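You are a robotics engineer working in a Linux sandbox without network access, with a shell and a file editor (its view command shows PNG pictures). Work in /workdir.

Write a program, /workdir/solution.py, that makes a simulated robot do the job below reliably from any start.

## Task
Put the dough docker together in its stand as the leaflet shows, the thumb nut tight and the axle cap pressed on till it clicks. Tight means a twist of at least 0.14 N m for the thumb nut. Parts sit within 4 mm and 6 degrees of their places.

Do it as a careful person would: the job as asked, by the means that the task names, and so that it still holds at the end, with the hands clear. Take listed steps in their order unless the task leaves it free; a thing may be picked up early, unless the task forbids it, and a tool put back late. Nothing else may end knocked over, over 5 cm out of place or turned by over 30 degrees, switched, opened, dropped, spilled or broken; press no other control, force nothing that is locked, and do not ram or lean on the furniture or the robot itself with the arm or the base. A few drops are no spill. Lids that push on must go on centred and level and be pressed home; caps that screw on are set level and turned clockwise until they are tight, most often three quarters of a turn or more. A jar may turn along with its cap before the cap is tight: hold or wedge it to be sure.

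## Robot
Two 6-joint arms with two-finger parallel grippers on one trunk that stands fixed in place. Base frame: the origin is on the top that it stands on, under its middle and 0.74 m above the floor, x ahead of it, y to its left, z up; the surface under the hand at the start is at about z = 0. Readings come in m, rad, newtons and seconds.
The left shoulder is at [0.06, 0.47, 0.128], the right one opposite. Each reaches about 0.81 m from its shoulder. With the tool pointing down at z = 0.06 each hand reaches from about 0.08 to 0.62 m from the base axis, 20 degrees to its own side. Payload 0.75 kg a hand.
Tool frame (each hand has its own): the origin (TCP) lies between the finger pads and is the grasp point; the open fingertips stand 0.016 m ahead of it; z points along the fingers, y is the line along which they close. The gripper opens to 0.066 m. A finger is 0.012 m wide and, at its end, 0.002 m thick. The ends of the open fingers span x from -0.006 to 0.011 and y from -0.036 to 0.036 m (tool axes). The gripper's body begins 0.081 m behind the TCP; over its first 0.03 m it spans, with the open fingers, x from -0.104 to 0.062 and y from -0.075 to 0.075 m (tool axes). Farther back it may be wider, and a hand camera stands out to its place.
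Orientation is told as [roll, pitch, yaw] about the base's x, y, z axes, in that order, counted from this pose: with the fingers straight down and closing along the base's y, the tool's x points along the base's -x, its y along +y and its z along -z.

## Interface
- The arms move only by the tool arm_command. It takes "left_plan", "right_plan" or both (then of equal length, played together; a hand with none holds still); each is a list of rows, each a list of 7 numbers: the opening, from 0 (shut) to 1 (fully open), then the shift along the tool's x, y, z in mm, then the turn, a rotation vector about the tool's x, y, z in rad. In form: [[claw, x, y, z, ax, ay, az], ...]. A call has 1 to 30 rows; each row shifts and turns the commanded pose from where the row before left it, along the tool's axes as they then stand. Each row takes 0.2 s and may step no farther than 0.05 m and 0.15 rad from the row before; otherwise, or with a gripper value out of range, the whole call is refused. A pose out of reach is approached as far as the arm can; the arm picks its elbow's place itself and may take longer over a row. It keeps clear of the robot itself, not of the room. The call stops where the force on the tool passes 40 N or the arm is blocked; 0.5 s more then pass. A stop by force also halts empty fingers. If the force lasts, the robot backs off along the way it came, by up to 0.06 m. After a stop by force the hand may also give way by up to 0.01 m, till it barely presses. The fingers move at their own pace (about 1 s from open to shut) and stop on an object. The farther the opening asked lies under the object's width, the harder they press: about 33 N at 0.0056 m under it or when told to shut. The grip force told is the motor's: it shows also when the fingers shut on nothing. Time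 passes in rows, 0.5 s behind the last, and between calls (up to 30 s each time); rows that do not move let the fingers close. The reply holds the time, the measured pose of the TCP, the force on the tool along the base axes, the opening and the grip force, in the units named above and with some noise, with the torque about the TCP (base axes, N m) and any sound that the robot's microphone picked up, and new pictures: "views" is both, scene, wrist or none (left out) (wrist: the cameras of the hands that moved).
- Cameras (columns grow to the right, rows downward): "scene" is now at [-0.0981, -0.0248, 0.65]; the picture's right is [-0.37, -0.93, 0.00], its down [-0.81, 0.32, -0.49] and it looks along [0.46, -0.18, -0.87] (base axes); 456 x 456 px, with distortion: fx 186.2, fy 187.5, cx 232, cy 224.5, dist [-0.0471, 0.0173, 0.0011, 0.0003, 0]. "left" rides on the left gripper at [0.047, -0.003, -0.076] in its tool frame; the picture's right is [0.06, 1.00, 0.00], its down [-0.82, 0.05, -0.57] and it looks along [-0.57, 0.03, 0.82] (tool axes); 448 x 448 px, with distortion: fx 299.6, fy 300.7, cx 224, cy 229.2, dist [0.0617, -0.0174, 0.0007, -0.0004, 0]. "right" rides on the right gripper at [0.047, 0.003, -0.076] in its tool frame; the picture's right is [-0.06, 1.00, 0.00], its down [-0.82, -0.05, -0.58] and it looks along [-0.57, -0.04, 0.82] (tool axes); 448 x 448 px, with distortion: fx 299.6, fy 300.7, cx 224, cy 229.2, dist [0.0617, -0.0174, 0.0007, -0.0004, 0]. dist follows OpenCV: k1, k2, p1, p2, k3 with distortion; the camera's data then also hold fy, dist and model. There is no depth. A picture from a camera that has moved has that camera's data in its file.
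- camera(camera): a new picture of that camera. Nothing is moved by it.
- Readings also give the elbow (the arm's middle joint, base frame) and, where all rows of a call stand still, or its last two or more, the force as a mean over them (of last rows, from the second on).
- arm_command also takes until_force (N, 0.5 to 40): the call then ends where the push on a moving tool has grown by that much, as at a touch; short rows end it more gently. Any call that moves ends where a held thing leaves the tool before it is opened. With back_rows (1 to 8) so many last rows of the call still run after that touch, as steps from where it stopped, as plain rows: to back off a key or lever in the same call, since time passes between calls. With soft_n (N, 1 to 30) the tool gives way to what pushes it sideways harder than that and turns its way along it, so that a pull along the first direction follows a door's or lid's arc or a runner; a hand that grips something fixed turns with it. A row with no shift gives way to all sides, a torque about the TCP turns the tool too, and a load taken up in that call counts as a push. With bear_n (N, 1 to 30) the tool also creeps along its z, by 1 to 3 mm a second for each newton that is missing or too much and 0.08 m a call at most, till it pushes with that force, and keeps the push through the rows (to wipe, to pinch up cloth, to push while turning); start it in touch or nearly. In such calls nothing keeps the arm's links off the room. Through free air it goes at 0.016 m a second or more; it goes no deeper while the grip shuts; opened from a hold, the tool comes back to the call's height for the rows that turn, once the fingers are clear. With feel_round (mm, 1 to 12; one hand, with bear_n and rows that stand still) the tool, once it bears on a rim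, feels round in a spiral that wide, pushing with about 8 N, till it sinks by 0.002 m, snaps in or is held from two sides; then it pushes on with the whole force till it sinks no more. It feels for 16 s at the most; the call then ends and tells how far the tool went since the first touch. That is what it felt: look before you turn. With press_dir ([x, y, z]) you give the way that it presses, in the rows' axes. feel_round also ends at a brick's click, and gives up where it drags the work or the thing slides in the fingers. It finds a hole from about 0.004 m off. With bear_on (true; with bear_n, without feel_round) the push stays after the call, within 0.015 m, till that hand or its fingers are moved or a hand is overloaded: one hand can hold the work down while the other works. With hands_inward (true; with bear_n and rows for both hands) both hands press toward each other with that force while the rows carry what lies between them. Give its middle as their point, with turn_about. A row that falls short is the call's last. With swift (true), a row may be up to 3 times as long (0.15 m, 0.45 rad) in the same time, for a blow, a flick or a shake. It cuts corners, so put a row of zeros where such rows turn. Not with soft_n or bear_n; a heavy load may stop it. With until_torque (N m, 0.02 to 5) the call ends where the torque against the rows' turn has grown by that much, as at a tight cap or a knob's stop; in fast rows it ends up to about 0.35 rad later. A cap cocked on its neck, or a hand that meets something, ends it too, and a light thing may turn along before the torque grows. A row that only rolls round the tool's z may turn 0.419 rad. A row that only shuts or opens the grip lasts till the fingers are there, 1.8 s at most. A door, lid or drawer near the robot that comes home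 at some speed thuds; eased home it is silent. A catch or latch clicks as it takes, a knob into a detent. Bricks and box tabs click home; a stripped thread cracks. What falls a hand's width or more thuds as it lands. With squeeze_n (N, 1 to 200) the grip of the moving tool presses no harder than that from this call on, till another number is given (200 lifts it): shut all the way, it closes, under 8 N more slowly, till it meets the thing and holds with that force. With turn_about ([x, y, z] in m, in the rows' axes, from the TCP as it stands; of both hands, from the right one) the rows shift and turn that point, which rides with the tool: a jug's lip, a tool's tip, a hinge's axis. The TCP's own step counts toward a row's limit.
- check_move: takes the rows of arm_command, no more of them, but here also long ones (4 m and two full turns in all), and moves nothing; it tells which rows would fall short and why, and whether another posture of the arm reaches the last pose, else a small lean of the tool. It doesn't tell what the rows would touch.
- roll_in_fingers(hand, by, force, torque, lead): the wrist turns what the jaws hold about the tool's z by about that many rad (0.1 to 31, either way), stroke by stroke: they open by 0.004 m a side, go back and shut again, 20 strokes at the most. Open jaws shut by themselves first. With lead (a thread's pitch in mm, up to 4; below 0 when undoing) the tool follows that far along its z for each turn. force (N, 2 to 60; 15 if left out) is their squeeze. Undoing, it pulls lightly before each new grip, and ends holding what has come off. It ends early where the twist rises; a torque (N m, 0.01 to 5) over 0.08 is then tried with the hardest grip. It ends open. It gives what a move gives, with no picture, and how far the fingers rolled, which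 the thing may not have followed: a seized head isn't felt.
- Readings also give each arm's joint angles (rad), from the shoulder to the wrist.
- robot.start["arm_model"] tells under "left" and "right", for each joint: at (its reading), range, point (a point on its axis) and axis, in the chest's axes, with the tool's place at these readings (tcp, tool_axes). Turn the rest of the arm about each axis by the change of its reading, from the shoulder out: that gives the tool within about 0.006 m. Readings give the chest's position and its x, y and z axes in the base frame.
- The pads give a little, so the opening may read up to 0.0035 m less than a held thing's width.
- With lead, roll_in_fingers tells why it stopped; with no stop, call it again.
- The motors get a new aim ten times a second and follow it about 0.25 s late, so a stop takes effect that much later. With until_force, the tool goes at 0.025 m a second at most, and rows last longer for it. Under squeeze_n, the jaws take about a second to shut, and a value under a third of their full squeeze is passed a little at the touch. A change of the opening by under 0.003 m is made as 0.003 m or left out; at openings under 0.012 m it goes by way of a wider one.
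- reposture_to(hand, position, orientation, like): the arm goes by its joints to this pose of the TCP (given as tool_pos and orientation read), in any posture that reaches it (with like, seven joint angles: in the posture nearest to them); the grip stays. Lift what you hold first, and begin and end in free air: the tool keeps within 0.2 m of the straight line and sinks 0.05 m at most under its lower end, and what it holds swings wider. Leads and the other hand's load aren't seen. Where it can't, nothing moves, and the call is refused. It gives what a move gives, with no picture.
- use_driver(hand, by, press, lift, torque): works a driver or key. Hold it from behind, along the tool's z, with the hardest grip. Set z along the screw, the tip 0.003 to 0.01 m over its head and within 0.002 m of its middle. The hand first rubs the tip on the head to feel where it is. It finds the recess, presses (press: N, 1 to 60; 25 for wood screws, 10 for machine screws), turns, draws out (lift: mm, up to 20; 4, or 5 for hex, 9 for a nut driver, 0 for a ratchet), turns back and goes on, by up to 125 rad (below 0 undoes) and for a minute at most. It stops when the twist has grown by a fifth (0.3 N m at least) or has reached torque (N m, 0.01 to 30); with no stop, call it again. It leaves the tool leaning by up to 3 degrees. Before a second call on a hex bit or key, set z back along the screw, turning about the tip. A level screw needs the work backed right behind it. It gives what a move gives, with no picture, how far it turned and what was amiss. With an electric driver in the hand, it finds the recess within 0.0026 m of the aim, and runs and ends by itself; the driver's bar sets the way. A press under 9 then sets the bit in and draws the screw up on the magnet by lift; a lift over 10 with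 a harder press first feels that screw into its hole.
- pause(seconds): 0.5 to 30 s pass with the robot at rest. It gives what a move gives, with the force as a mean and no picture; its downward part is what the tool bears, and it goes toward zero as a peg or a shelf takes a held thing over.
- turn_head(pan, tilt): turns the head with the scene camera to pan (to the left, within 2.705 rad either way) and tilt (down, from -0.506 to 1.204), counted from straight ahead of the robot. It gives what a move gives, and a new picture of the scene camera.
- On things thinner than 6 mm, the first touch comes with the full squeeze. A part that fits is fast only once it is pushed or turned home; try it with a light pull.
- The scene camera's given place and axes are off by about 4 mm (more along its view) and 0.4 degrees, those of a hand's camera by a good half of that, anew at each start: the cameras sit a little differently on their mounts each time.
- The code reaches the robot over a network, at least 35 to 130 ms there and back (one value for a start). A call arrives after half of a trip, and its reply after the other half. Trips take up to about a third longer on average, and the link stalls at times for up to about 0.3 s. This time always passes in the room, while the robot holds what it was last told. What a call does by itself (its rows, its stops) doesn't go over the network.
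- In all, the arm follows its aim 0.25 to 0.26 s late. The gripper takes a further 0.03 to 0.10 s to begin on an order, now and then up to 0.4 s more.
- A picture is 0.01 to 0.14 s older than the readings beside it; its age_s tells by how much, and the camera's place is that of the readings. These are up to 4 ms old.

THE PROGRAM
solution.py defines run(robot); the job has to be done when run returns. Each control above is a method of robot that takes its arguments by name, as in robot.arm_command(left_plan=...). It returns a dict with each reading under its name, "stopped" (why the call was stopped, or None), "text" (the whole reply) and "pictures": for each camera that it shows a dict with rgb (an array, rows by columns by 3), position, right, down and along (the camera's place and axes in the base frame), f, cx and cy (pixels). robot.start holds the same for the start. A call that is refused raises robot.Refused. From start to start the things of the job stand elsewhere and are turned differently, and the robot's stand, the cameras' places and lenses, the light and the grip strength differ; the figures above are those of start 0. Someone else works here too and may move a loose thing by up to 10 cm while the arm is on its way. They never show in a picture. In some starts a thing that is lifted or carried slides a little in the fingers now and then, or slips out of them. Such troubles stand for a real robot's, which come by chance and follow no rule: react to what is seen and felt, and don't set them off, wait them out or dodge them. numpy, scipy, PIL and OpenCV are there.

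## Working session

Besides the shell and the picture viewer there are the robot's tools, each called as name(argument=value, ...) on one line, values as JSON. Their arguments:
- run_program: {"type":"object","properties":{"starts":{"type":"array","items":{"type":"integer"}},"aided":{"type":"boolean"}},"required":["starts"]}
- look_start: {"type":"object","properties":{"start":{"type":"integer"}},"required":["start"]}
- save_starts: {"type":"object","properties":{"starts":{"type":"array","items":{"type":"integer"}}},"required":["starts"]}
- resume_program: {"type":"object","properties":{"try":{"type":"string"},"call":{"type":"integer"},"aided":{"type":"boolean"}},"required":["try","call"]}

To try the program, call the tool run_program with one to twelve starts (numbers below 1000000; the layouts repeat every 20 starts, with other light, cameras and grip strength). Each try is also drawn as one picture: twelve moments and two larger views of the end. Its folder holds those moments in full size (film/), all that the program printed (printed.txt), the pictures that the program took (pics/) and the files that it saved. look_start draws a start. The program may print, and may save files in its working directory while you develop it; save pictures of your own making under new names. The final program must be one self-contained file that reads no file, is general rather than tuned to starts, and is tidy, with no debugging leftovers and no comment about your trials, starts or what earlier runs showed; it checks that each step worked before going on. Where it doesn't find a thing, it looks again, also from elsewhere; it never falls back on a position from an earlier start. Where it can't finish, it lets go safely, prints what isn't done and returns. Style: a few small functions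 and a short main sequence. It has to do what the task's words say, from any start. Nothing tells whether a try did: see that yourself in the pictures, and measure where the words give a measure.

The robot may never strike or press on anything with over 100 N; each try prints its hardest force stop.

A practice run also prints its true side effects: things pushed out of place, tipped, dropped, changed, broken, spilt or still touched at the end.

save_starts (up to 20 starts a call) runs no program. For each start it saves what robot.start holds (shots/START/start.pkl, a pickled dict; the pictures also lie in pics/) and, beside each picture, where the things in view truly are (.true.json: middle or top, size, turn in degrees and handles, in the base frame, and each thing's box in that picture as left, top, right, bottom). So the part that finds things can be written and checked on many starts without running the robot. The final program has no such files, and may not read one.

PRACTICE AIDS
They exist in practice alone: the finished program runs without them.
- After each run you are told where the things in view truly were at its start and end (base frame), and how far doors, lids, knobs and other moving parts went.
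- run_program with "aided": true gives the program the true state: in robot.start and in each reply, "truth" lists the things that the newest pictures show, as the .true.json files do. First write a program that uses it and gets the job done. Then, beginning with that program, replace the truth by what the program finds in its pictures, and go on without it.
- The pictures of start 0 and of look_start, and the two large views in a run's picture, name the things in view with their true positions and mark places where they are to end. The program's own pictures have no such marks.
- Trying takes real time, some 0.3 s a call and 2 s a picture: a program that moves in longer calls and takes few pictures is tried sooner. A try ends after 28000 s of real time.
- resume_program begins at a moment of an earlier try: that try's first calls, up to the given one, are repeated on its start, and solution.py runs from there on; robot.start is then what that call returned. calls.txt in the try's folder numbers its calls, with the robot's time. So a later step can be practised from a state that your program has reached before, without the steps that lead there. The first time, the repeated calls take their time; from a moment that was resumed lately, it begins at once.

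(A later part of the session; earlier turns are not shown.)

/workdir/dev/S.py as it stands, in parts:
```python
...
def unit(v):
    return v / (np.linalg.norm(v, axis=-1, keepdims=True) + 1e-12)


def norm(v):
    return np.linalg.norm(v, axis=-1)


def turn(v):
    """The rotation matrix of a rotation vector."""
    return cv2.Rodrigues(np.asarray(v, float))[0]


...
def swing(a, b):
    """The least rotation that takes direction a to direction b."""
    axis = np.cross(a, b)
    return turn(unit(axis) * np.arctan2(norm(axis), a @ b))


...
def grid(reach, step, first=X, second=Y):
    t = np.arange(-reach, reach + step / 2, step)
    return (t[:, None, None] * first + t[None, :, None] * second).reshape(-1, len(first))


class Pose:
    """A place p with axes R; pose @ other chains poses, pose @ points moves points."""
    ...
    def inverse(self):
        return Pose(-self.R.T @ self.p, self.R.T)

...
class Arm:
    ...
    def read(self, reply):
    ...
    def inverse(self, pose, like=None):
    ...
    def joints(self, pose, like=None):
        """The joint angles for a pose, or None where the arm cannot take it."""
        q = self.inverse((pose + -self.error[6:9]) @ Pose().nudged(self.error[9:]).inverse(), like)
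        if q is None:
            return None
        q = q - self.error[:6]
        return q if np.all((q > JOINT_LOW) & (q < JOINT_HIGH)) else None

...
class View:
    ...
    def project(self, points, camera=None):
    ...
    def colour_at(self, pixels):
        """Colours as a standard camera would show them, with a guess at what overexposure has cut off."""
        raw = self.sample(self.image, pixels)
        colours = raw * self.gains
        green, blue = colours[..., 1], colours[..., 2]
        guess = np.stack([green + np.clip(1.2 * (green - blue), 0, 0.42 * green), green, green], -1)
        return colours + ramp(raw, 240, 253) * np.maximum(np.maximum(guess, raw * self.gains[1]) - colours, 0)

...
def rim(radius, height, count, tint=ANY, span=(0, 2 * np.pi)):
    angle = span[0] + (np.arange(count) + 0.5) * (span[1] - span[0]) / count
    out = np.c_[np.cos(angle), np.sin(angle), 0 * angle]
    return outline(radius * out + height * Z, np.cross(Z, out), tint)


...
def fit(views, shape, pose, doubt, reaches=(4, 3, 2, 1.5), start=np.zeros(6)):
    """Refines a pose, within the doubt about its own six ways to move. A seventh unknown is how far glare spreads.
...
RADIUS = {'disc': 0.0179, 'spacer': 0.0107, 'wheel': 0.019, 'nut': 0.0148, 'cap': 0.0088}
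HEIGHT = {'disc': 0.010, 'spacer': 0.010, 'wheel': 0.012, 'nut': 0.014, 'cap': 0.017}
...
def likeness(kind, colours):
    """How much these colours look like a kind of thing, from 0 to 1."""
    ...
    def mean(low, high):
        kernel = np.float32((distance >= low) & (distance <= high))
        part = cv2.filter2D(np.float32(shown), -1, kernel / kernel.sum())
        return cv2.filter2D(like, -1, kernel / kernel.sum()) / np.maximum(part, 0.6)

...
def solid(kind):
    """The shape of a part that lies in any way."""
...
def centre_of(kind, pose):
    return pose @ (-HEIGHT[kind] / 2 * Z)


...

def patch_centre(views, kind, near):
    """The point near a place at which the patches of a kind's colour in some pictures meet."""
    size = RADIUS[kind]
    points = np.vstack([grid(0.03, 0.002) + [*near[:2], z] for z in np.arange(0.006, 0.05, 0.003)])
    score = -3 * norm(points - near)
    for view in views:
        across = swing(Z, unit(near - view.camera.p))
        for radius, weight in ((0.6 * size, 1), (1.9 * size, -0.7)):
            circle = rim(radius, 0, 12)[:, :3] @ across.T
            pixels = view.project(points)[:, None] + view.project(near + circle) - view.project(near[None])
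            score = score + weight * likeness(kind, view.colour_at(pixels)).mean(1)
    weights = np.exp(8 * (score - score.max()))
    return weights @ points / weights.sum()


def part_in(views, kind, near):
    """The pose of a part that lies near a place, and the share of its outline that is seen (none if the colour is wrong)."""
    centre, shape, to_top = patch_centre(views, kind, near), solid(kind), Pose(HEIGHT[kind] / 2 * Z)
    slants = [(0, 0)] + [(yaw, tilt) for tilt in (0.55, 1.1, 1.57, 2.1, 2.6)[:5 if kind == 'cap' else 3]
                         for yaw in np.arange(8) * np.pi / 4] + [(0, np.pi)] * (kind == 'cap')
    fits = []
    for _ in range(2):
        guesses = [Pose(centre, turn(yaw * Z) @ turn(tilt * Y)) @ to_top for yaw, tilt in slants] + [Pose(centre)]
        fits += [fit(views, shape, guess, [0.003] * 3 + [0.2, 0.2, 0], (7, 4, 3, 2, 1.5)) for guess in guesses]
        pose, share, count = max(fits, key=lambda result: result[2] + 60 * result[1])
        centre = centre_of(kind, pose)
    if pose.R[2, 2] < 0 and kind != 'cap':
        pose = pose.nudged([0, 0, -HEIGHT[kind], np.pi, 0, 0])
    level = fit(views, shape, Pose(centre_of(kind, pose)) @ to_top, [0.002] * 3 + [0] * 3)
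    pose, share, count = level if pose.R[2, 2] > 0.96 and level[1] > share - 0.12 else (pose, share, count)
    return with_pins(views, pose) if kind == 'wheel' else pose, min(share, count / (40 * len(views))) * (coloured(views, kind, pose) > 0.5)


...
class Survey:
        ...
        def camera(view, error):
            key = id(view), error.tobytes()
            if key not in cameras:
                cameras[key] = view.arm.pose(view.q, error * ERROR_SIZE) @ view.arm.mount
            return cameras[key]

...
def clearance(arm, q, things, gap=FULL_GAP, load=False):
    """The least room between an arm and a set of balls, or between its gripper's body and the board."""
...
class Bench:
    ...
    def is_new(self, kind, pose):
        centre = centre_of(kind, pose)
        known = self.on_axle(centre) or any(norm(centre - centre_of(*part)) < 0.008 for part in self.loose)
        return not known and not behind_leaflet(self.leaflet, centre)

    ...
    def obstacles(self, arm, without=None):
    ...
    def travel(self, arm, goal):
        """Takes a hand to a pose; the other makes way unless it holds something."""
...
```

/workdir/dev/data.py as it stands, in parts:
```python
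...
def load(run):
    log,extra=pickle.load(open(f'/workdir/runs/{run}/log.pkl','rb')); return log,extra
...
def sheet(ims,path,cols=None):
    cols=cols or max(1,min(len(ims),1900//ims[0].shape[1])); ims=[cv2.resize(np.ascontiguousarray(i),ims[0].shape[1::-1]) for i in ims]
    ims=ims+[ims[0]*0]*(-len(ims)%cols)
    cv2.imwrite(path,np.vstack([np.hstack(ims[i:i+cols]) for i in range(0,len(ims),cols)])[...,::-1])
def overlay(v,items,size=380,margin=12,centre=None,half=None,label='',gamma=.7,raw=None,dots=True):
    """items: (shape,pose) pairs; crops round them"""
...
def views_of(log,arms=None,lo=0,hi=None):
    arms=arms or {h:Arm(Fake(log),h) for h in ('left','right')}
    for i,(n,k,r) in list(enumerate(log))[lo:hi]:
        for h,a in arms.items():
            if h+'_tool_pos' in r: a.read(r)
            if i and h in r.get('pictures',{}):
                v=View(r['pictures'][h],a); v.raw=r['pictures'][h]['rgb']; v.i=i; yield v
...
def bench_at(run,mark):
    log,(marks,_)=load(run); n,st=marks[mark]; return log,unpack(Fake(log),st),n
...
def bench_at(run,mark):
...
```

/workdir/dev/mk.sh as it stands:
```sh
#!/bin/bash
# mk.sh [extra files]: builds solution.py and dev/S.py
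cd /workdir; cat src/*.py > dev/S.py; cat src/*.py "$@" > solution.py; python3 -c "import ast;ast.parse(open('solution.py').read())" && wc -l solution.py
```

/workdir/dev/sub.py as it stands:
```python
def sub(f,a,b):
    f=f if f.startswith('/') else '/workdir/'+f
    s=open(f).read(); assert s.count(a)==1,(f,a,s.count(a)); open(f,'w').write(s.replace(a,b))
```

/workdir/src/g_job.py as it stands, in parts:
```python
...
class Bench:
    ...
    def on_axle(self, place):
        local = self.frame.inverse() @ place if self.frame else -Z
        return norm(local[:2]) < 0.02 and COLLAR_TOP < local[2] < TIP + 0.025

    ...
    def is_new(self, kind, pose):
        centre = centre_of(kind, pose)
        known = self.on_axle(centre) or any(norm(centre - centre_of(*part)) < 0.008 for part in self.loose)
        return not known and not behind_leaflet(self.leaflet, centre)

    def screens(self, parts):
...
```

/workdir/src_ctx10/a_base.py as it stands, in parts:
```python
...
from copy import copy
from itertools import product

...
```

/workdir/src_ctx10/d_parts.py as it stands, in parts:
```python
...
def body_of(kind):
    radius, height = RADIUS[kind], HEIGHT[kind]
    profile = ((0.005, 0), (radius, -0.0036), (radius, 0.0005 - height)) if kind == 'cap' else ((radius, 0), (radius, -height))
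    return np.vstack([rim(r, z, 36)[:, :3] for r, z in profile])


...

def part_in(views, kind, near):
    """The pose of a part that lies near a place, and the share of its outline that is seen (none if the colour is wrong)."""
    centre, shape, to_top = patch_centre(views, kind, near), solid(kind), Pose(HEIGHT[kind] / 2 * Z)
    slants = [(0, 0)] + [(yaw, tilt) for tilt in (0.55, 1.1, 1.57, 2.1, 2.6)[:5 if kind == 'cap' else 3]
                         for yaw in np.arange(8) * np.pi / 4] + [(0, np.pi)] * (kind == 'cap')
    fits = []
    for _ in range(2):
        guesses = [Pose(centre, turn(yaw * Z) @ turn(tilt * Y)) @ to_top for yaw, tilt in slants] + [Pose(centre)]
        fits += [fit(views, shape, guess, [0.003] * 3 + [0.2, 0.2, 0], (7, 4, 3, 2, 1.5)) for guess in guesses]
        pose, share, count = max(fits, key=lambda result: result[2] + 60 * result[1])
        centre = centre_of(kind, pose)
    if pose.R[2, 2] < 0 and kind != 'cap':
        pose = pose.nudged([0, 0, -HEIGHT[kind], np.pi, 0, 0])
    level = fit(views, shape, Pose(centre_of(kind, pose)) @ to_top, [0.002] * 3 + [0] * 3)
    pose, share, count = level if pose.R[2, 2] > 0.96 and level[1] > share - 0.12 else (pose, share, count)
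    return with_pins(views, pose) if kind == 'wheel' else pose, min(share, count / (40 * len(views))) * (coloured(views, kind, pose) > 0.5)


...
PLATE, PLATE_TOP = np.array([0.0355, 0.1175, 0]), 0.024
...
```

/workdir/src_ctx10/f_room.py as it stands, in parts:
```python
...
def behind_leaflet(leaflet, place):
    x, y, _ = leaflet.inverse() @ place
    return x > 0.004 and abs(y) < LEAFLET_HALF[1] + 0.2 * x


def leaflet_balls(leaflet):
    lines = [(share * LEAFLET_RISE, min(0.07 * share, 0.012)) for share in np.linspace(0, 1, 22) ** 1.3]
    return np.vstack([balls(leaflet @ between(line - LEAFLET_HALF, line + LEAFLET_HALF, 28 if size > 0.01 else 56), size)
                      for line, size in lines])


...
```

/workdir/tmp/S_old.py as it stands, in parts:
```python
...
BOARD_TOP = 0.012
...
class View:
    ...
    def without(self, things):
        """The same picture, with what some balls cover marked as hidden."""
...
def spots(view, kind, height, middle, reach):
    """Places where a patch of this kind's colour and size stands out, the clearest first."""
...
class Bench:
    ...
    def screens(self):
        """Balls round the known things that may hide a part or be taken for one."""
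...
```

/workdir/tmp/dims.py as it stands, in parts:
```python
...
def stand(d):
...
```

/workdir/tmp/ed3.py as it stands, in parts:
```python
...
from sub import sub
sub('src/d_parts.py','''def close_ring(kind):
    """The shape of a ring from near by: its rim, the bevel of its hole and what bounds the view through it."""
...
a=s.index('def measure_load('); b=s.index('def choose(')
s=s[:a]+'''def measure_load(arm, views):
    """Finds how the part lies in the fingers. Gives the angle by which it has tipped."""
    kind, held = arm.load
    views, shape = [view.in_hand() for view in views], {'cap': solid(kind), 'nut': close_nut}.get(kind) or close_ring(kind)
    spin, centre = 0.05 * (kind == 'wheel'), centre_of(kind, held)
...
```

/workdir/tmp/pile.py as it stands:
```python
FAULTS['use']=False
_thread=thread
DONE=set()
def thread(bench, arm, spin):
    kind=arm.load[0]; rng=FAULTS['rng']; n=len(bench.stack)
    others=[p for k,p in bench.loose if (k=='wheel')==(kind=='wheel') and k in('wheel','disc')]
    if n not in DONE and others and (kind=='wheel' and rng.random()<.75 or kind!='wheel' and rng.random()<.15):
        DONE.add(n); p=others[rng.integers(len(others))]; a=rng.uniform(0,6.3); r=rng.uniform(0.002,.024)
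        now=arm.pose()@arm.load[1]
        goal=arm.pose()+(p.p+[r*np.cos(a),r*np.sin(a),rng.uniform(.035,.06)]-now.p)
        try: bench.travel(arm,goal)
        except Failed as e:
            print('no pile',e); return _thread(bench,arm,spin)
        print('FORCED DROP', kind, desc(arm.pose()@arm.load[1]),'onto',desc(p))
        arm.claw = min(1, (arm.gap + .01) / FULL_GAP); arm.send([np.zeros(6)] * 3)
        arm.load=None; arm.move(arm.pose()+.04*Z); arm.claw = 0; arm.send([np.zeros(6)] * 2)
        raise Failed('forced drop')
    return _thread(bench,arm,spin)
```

View /workdir/tmp/a.png

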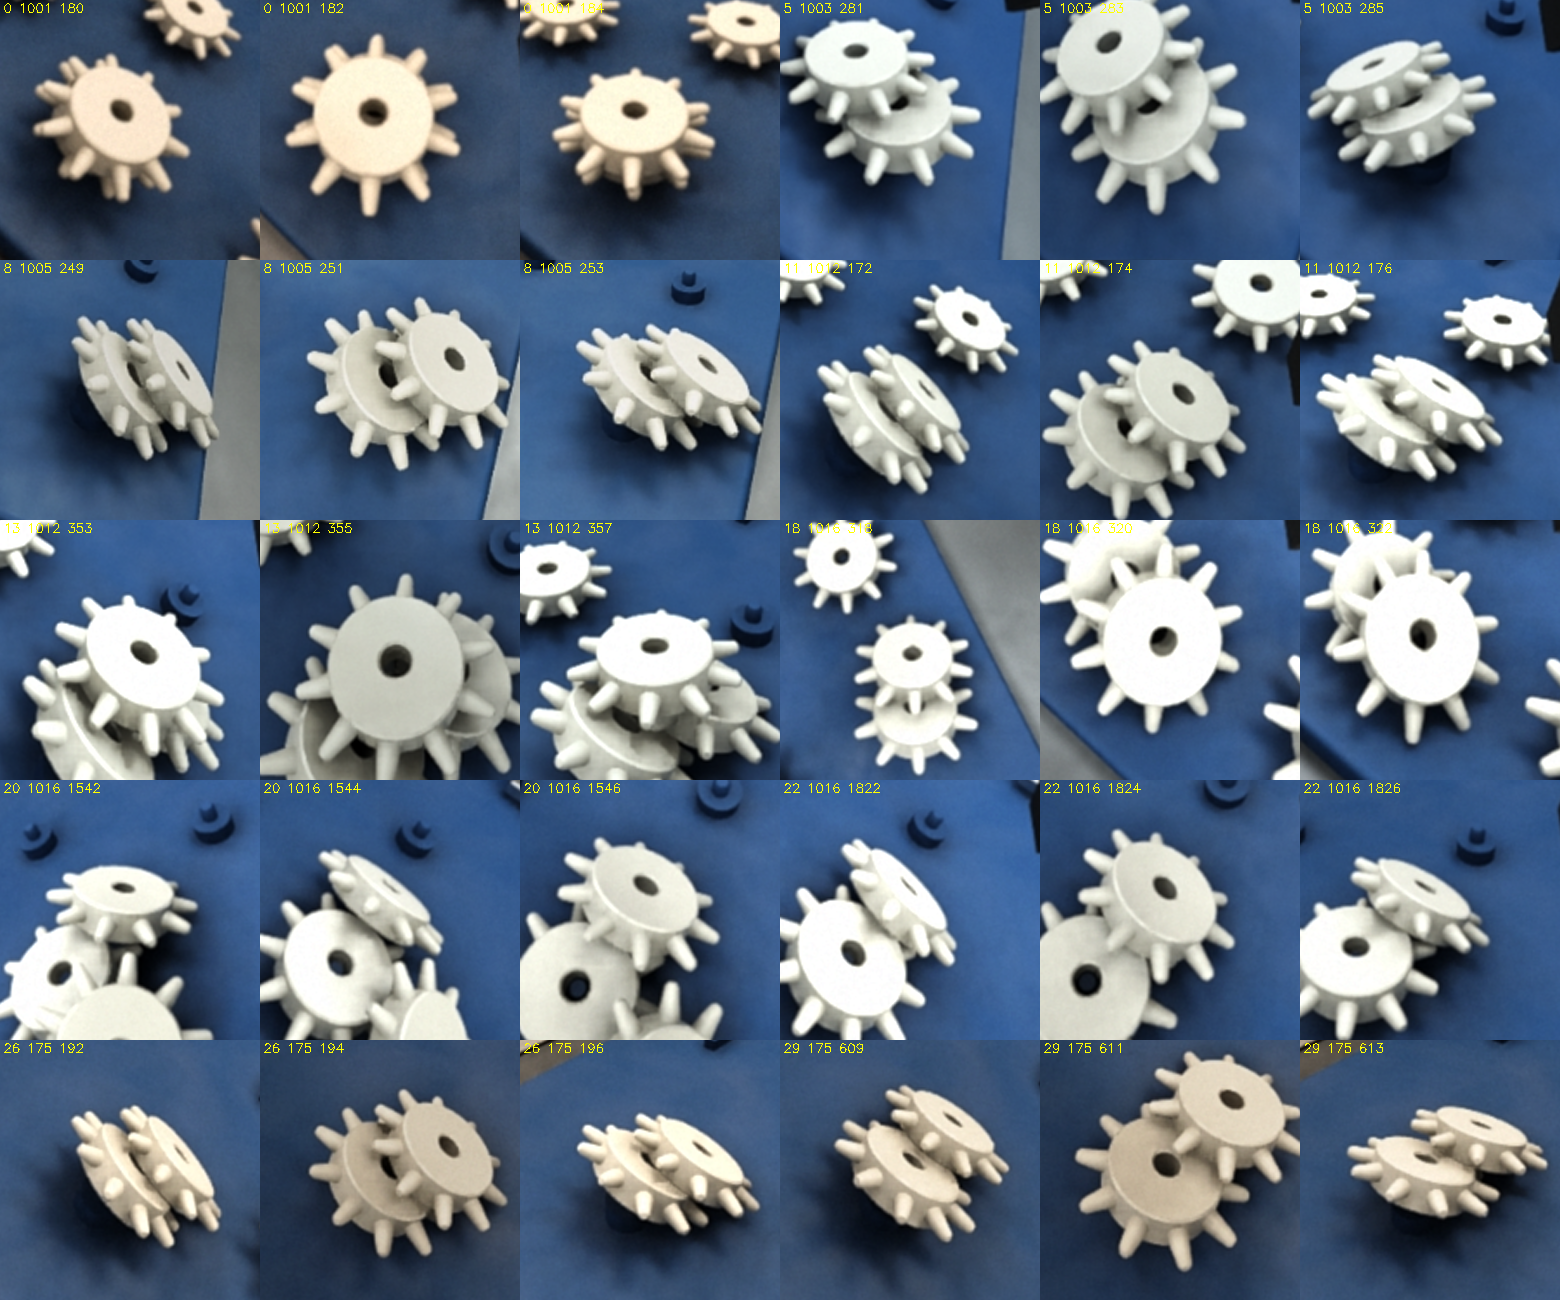

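```bash
cd /workdir && cp dev/S.py tmp/S_old.py && python3 - <<'E'
import sys; sys.path.insert(0,'dev')
from sub import sub
sub('src/d_parts.py','''def patch_centre(views, kind, near):
    """The point near a place at which the patches of a kind's colour in some pictures meet."""
    size = RADIUS[kind]
    points = np.vstack([grid(0.03, 0.002) + [*near[:2], z] for z in np.arange(0.006, 0.05, 0.003)])
    score = -3 * norm(points - near)
    for view in views:
        across = swing(Z, unit(near - view.camera.p))
        for radius, weight in ((0.6 * size, 1), (1.9 * size, -0.7)):
            circle = rim(radius, 0, 12)[:, :3] @ across.T
            pixels = view.project(points)[:, None] + view.project(near + circle) - view.project(near[None])
            score = score + weight * likeness(kind, view.colour_at(pixels)).mean(1)
    weights = np.exp(8 * (score - score.max()))
''','''def patch_centre(views, kind, near, circles):
    """The point near a place round which some pictures show a kind's colour on circles, each with a radius and a weight."""
    points = np.vstack([grid(0.03, 0.002) + [*near[:2], z] for z in np.arange(0.006, 0.056, 0.003)])
    score = -3 * norm(points - near)
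    for view in views:
        across = swing(Z, unit(near - view.camera.p))
        for radius, weight in circles:
            circle = rim(radius * RADIUS[kind], 0, 12)[:, :3] @ across.T
            pixels = view.project(points)[:, None] + view.project(near + circle) - view.project(near[None])
            score = score + weight * likeness(kind, view.colour_at(pixels)).mean(1)
    weights = np.exp(8 * (score - score.max()))
''')
sub('src/d_parts.py','''    centre, shape, to_top = patch_centre(views, kind, near), solid(kind), Pose(HEIGHT[kind] / 2 * Z)
    slants = [(0, 0)] + [(yaw, tilt) for tilt in (0.55, 1.1, 1.57, 2.1, 2.6)[:5 if kind == 'cap' else 3]
                         for yaw in np.arange(8) * np.pi / 4] + [(0, np.pi)] * (kind == 'cap')
    fits = []
    for _ in range(2):
        guesses = [Pose(centre, turn(yaw * Z) @ turn(tilt * Y)) @ to_top for yaw, tilt in slants] + [Pose(centre)]
''','''    centre, shape, to_top = patch_centre(views, kind, near, ((0.6, 1), (1.9, -0.7))), solid(kind), Pose(HEIGHT[kind] / 2 * Z)
    slants = [(0, 0)] + [(yaw, tilt) for tilt in (0.55, 1.1, 1.57, 2.1, 2.6)[:5 if kind == 'cap' else 3]
                         for yaw in np.arange(8) * np.pi / 4] + [(0, np.pi)] * (kind == 'cap')
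    slants, fits = [turn(yaw * Z) @ turn(tilt * Y) for yaw, tilt in slants], []
    if kind == 'wheel':  # wheels that touch make one patch, but each has its own hole
        hole = patch_centre(views, kind, near, ((0.05, -2), (0.35, 2), (0.6, 2)))
        fits = [fit(views, shape, Pose(hole, R), [0.003] * 3 + [0.2, 0.2, 0], (7, 4, 3, 2, 1.5)) for R in slants]
    for _ in range(2):
        guesses = [Pose(centre, R) @ to_top for R in slants] + [Pose(centre)]
''')
E
dev/mk.sh dev/log.py dev/full.py tmp/pile.py
cat > tmp/p4.py <<'E'
import sys; sys.path.insert(0,'/workdir/dev'); sys.path.insert(0,'/workdir/tmp')
from data import *
import S_old
D=pickle.load(open('tmp/piles.pkl','rb')); rng=np.random.default_rng(0); A=[]
for i,(run,c,V,st,fr) in enumerate(D):
    if len(V)<3: continue
    C=np.array([d[1] for d in D if d[0]==run]); out=[]
    for k in range(2):
        near=np.r_[c[:2]+rng.normal(size=2)*.007,(.024,.044)[k]]
        for f in (S_old.part_in,part_in):
            p,s=f(V[:3],'wheel',near); e=norm(C-centre_of('wheel',Pose(p.p,p.R))).min()*1000; out.append('%.2f/%.0f'%(s,e)); A.append((s,e))
    print(i,run[9:],*out,end=' | ')
A=np.array(A).reshape(-1,2,2); print('\n',((A[...,0]>.45)&(A[...,1]<4)).mean(0),((A[...,0]>.45)&(A[...,1]>=4)).mean(0))
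E
python3 tmp/p4.py
```

```text
2007 solution.py
0 1001 0.65/7 0.65/7 0.65/7 0.65/7 | 2 1001 0.67/7 0.67/7 0.66/7 0.67/7 | 3 1001 0.71/7 0.71/7 0.71/7 0.71/7 | 4 1003 0.75/7 0.75/7 0.76/7 0.75/7 | 5 1003 0.38/8 0.37/8 0.37/8 0.45/7 | 6 1003 0.38/8 0.45/7 0.37/8 0.45/6 | 7 1003 0.39/7 0.49/7 0.40/6 0.50/7 | 8 1005 0.41/6 0.50/5 0.42/6 0.49/5 | 9 1005 0.41/6 0.49/5 0.42/6 0.50/5 | 10 1005 0.77/4 0.78/4 0.77/4 0.78/4 | 11 1012 0.36/8 0.47/3 0.32/8 0.47/6 | 12 1012 0.38/6 0.44/7 0.39/7 0.51/5 | 13 1012 0.40/5 0.71/5 0.69/5 0.70/5 | 14 1012 0.27/8 0.70/5 0.65/5 0.71/5 | 15 1012 0.40/4 0.70/4 0.69/4 0.69/4 | 16 1012 0.28/6 0.71/4 0.52/5 0.70/4 | 17 1012 0.76/2 0.76/2 0.34/5 0.33/6 | 18 1016 0.28/18 0.80/6 0.35/6 0.80/6 | 19 1016 0.36/6 0.80/6 0.36/3 0.80/6 | 20 1016 0.32/12 0.64/6 0.30/12 0.64/6 | 21 1016 0.80/6 0.79/6 0.79/6 0.80/6 | 22 1016 0.29/18 0.70/6 0.33/13 0.70/6 | 23 1016 0.70/6 0.71/6 0.70/6 0.70/6 | 24 1016 0.77/6 0.77/6 0.77/6 0.77/6 | 25 175 0.40/6 0.55/2 0.42/7 0.55/2 | 26 175 0.40/6 0.56/2 0.39/4 0.55/2 | 27 175 0.69/3 0.69/3 0.69/3 0.69/3 | 28 175 0.36/15 0.61/3 0.38/10 0.60/3 | 29 175 0.42/8 0.61/3 0.40/4 0.60/3 | 30 175 0.79/3 0.80/3 0.79/3 0.79/3 | 31 175 0.83/2 0.83/2 0.83/2 0.83/2 | 32 175 0.38/9 0.57/3 0.36/3 0.57/3 | 
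 [0.1094 0.2812] [0.3125 0.6406]
```

```bash
cd /workdir && cat > tmp/p5.py <<'E'
import sys; sys.path.insert(0,'/workdir/dev')
from data import *
D=pickle.load(open('tmp/piles.pkl','rb')); ims=[]
for i in (5,8,11,12,17,26):
    run,c,V,st,fr=D[i]; p,s=part_in(V[:3],'wheel',np.r_[c[:2]+.003,.044])
    for v in V[:3]:
        ims.append(overlay(v,[(solid('wheel'),p)],size=260,centre=v.project(p.p[None])[0],half=55,label='%d %.2f'%(i,s),gamma=1.3))
sheet(ims,'tmp/a.png',6)
E
python3 tmp/p5.py
```

```text
(no output)
```

View /workdir/tmp/a.png

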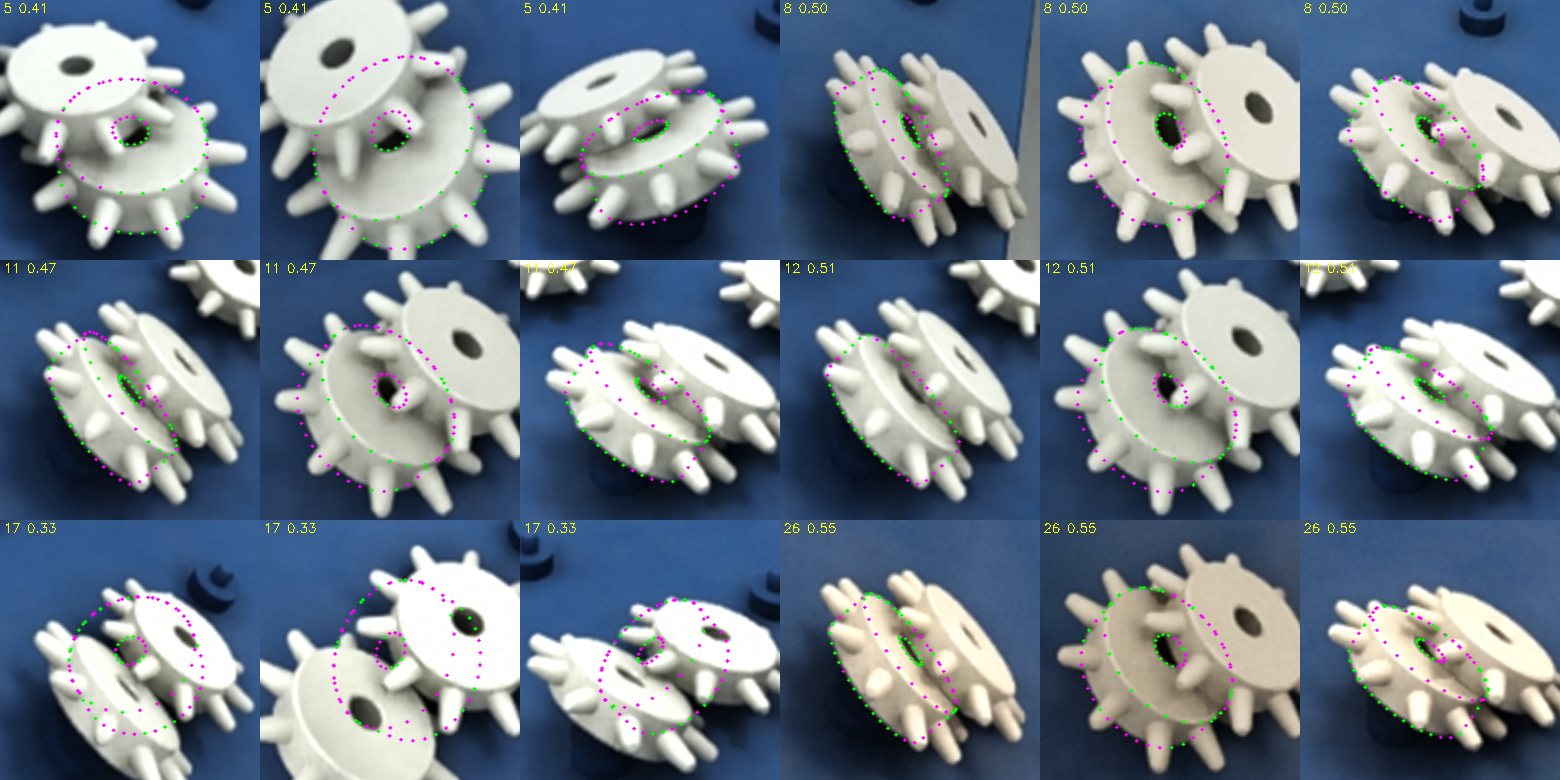

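```bash
cd /workdir && python3 - <<'E'
import sys; sys.path.insert(0,'dev')
from sub import sub
sub('src/d_parts.py','''def patch_centre(views, kind, near, circles):
    """The point near a place round which some pictures show a kind's colour on circles, each with a radius and a weight."""
''','''def patch_centres(views, kind, near, circles):
    """The points near a place, the best first, round which pictures show a kind's colour on circles of some radii and weights."""
''')
sub('src/d_parts.py','''    weights = np.exp(8 * (score - score.max()))
    return weights @ points / weights.sum()
''','''    while True:
        close = norm(points - points[np.argmax(score)]) < 0.014
        weights = np.exp(8 * (score - score.max())) * close
        yield weights @ points / weights.sum()
        score[close] = score.min()
''')
sub('src/d_parts.py','''    centre, shape, to_top = patch_centre(views, kind, near, ((0.6, 1), (1.9, -0.7))), solid(kind), Pose(HEIGHT[kind] / 2 * Z)
''','''    centre, shape, to_top = next(patch_centres(views, kind, near, ((0.6, 1), (1.9, -0.7)))), solid(kind), Pose(HEIGHT[kind] / 2 * Z)
''')
sub('src/d_parts.py','''        hole = patch_centre(views, kind, near, ((0.05, -2), (0.35, 2), (0.6, 2)))
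        fits = [fit(views, shape, Pose(hole, R), [0.003] * 3 + [0.2, 0.2, 0], (7, 4, 3, 2, 1.5)) for R in slants]
''','''        holes = islice(patch_centres(views, kind, near, ((0.05, -2), (0.35, 2), (0.6, 1))), 5)
        fits = [fit(views, shape, Pose(hole, R), [0.003] * 3 + [0.2, 0.2, 0], (7, 4, 3, 2, 1.5)) for hole in holes for R in slants[:17]]
''')
sub('src/a_base.py','from itertools import product','from itertools import islice, product')
E
dev/mk.sh dev/log.py dev/full.py tmp/pile.py; sed -i "s/for f in (S_old.part_in,part_in):/for f in (part_in,):/; s/'%.2f\/%.0f'%(s,e)/'%.2f'%s/; \$d" tmp/p4.py; time python3 tmp/p4.py;  python3 tmp/p5.py
```

```text
2010 solution.py
0 1001 0.65 0.65 | 2 1001 0.67 0.67 | 3 1001 0.71 0.71 | 4 1003 0.75 0.75 | 5 1003 0.38 0.66 | 6 1003 0.67 0.67 | 7 1003 0.72 0.72 | 8 1005 0.76 0.76 | 9 1005 0.76 0.76 | 10 1005 0.78 0.78 | 11 1012 0.46 0.52 | 12 1012 0.52 0.49 | 13 1012 0.70 0.70 | 14 1012 0.71 0.71 | 15 1012 0.71 0.70 | 16 1012 0.70 0.70 | 17 1012 0.78 0.76 | 18 1016 0.80 0.80 | 19 1016 0.80 0.80 | 20 1016 0.64 0.64 | 21 1016 0.79 0.80 | 22 1016 0.70 0.70 | 23 1016 0.71 0.70 | 24 1016 0.77 0.77 | 25 175 0.55 0.55 | 26 175 0.56 0.56 | 27 175 0.69 0.69 | 28 175 0.62 0.60 | 29 175 0.62 0.60 | 30 175 0.80 0.79 | 31 175 0.83 0.83 | 32 175 0.57 0.57 | 
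real	2m25.658s
user	2m23.082s
sys	0m2.950s
```

View /workdir/tmp/a.png

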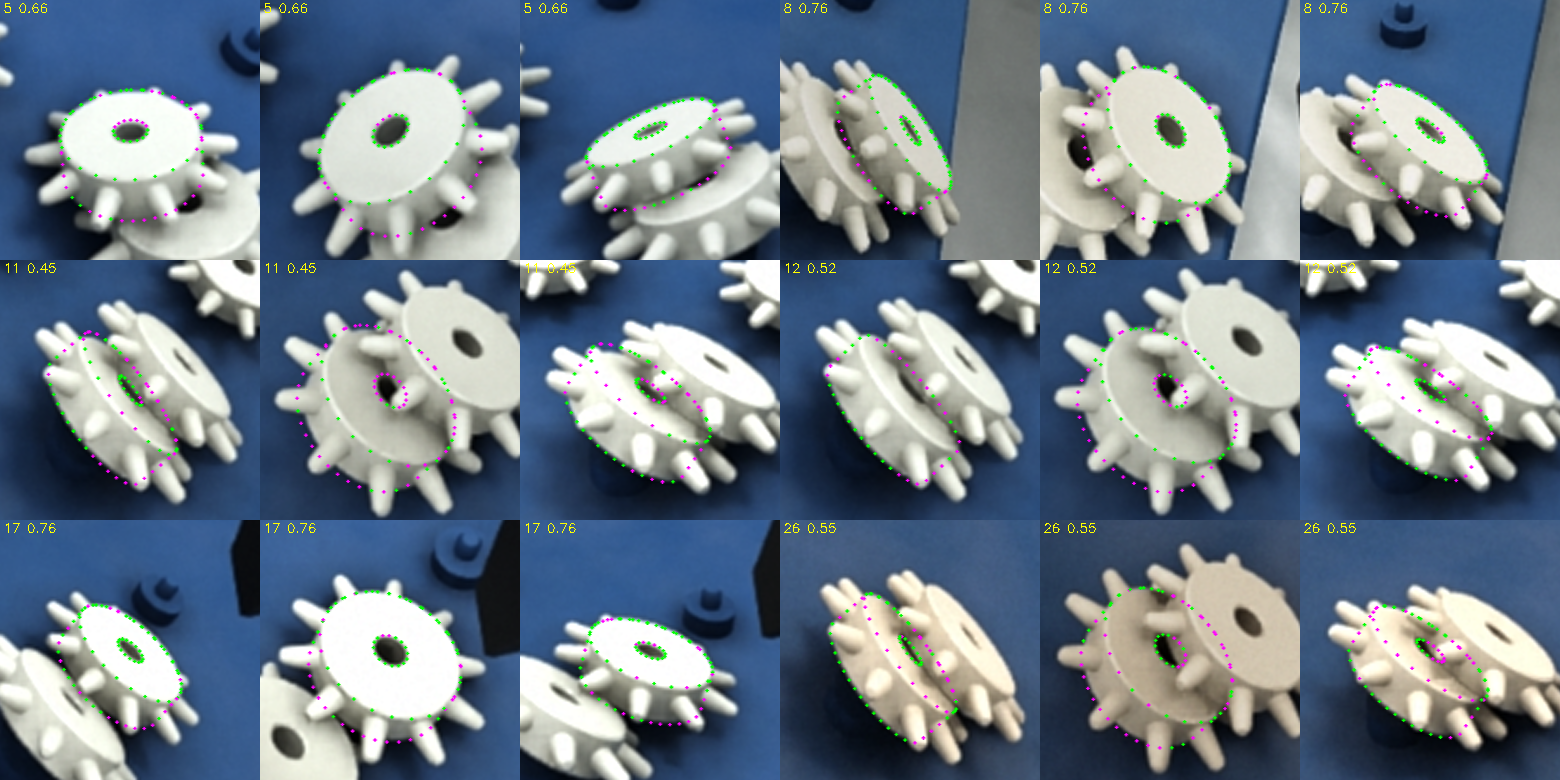

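```bash
cd /workdir && python3 - <<'E'
import sys; sys.path.insert(0,'dev')
from sub import sub
s=open('src/d_parts.py').read()
i=s.index('def part_in('); j=s.index("    if pose.R[2, 2] < 0 and kind != 'cap':")
s=s[:i]+'''def part_in(views, kind, near):
    """The pose of a part that lies near a place, and the share of its outline that is seen (none if the colour is wrong)."""
    centre, shape, to_top = next(patch_centres(views, kind, near, ((0.6, 1), (1.9, -0.7)))), solid(kind), Pose(HEIGHT[kind] / 2 * Z)
    slants = [(0, 0)] + [(yaw, tilt) for tilt in (0.55, 1.1, 1.57, 2.1, 2.6)[:5 if kind == 'cap' else 3]
                         for yaw in np.arange(8) * np.pi / 4] + [(0, np.pi)] * (kind == 'cap')
    slants, fits, more = [turn(yaw * Z) @ turn(tilt * Y) for yaw, tilt in slants], [], []
    if kind == 'wheel' and len(views) == 1:  # wheels that touch make one patch, but each has its own hole
        holes = islice(patch_centres(views, kind, near, ((0.05, -2), (0.35, 2), (0.6, 1))), 5)
        more = [Pose(hole, R) for hole in holes for R in slants[:17]]
    elif kind == 'wheel':
        more = [part_in([view], kind, near)[0] for view in views]
    for others in (more, []):
        guesses = [Pose(centre, R) @ to_top for R in slants] + [Pose(centre)] + others
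        fits += [fit(views, shape, guess, [0.003] * 3 + [0.2, 0.2, 0], (7, 4, 3, 2, 1.5)) for guess in guesses]
        pose, share, count = max(fits, key=lambda result: result[2] + 60 * result[1])
        centre = centre_of(kind, pose)
'''+s[j:]
open('src/d_parts.py','w').write(s)
sub('src/g_job.py','''        centre = centre_of(kind, pose)
        known = self.on_axle(centre) or any(norm(centre - centre_of(*part)) < 0.008 for part in self.loose)
        return not known and not behind_leaflet(self.leaflet, centre)
''','''        """Whether a part can be at a pose, and none is known there."""
        centre = centre_of(kind, pose)
        known = self.on_axle(centre) or any(norm(centre - centre_of(*part)) < 0.008 for part in self.loose)
        sunk = self.stand and in_plate(self.stand, pose @ body_of(kind))
        return not (known or sunk or behind_leaflet(self.leaflet, centre))
''')
sub('src/f_room.py','''def leaflet_balls(''','''def in_plate(stand, points):
    """Whether any of some points lies well inside the stand's plate."""
    local = stand.inverse() @ points
    return np.any(np.c_[np.abs(local[:, :2]) - PLATE[:2], local[:, 2]].max(1) < -0.004)


def leaflet_balls(''')
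E
dev/mk.sh dev/log.py dev/full.py tmp/pile.py; time python3 tmp/p4.py
```

```text
2020 solution.py
0 1001 0.65 0.65 | 2 1001 0.66 0.66 | 3 1001 0.71 0.71 | 4 1003 0.75 0.75 | 5 1003 0.38 0.67 | 6 1003 0.66 0.65 | 7 1003 0.72 0.72 | 8 1005 0.76 0.76 | 9 1005 0.76 0.76 | 10 1005 0.77 0.78 | 11 1012 0.71 0.70 | 12 1012 0.70 0.43 | 13 1012 0.72 0.71 | 14 1012 0.72 0.72 | 15 1012 0.73 0.73 | 16 1012 0.72 0.73 | 17 1012 0.78 0.77 | 18 1016 0.80 0.80 | 19 1016 0.79 0.80 | 20 1016 0.64 0.64 | 21 1016 0.79 0.80 | 22 1016 0.70 0.71 | 23 1016 0.70 0.71 | 24 1016 0.77 0.77 | 25 175 0.75 0.75 | 26 175 0.75 0.75 | 27 175 0.69 0.69 | 28 175 0.79 0.79 | 29 175 0.60 0.79 | 30 175 0.80 0.78 | 31 175 0.83 0.83 | 32 175 0.78 0.78 | 
real	3m33.159s
user	3m28.489s
sys	0m5.029s
```

```bash
cd /workdir && cat > tmp/p6.py <<'E'
import sys; sys.path.insert(0,'/workdir/dev'); sys.path.insert(0,'/workdir/tmp')
from data import *
import S_old
R={}
for run in sorted(r[5:] for r in glob.glob('runs/04[346]_*')):
    log,b,n=bench_at(run,'find_parts'); ms=load(run)[1][0]; arms={'left':b.left,'right':b.right}
    V=list(views_of(log,arms,ms['survey'][0]+1,ms['find_parts'][0]+1))
    for kind,p in b.loose:
        if kind not in('nut','cap'): continue
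        sc=b.screens([x for x in b.loose if x[1] is not p]); c=centre_of(kind,p); W=[]
        for v in V:
            m=v.without(sc); S_=[s for s in spots(m,kind,BOARD_TOP+HEIGHT[kind],c,.03)]
            if S_ and norm(v.camera.p-c)<.33: W.append((m,S_[0]))
        tests=[('one',[m],s) for m,s in W[:3]]+([('three',[m for m,s in W[-3:]],W[0][1])] if len(W)>2 else [])
        for name,vs,s in tests:
            r=[]
            for f in (S_old.part_in,part_in):
                q,sh=f(vs,kind,s); q=Pose(q.p,q.R); r+=[sh,norm(centre_of(kind,q)-c)*1000,b.is_new(kind,q) or norm(centre_of(kind,q)-c)<.008]
            R.setdefault((kind,name),[]).append(r)
    del log,V
for k,r in R.items():
    r=np.array(r,float); print(k,len(r),'share>.6',(r[:,0]>.6).mean().round(2),(r[:,3]>.6).mean().round(2),'min',r[:,0].min().round(2),r[:,3].min().round(2),'err p50/max',np.percentile(r[:,1],[50,100]).round(1),np.percentile(r[:,4],[50,100]).round(1),'ok',r[:,5].mean())
E
time python3 tmp/p6.py
```

```text
('nut', 'one') 66 share>.6 0.91 0.91 min 0.0 0.0 err p50/max [ 6.6 11. ] [ 6.4 14.8] ok 1.0
('nut', 'three') 22 share>.6 0.91 0.91 min 0.57 0.57 err p50/max [0.7 8.5] [0.7 7.5] ok 1.0
('cap', 'one') 66 share>.6 0.89 0.88 min 0.0 0.0 err p50/max [ 4.2 28.3] [ 4.3 32. ] ok 1.0
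('cap', 'three') 22 share>.6 1.0 1.0 min 0.61 0.61 err p50/max [0.  0.5] [0.  0.5] ok 1.0
real	3m11.789s
user	3m8.433s
sys	0m3.698s
```

```bash
cd /workdir; python3 - <<'E'
s=open('tmp/pile.py').read()
s=s.replace("FAULTS['use']=False","FAULTS.update(use=True,frame=.15,part=.15)").replace("rng.random()<.75","rng.random()<.5").replace("rng.random()<.15)","rng.random()<.05)")
s=s.replace("        try: bench.travel(arm,goal)","        q=arm.joints(goal)\n        if q is None or clearance(arm,q,bench.obstacles(arm),arm.gap)<.008: return _thread(bench,arm,spin)\n        try: bench.travel(arm,goal)")
open('tmp/pile.py','w').write(s)
E
dev/mk.sh dev/log.py dev/full.py tmp/pile.py
```

```text
2022 solution.py
```

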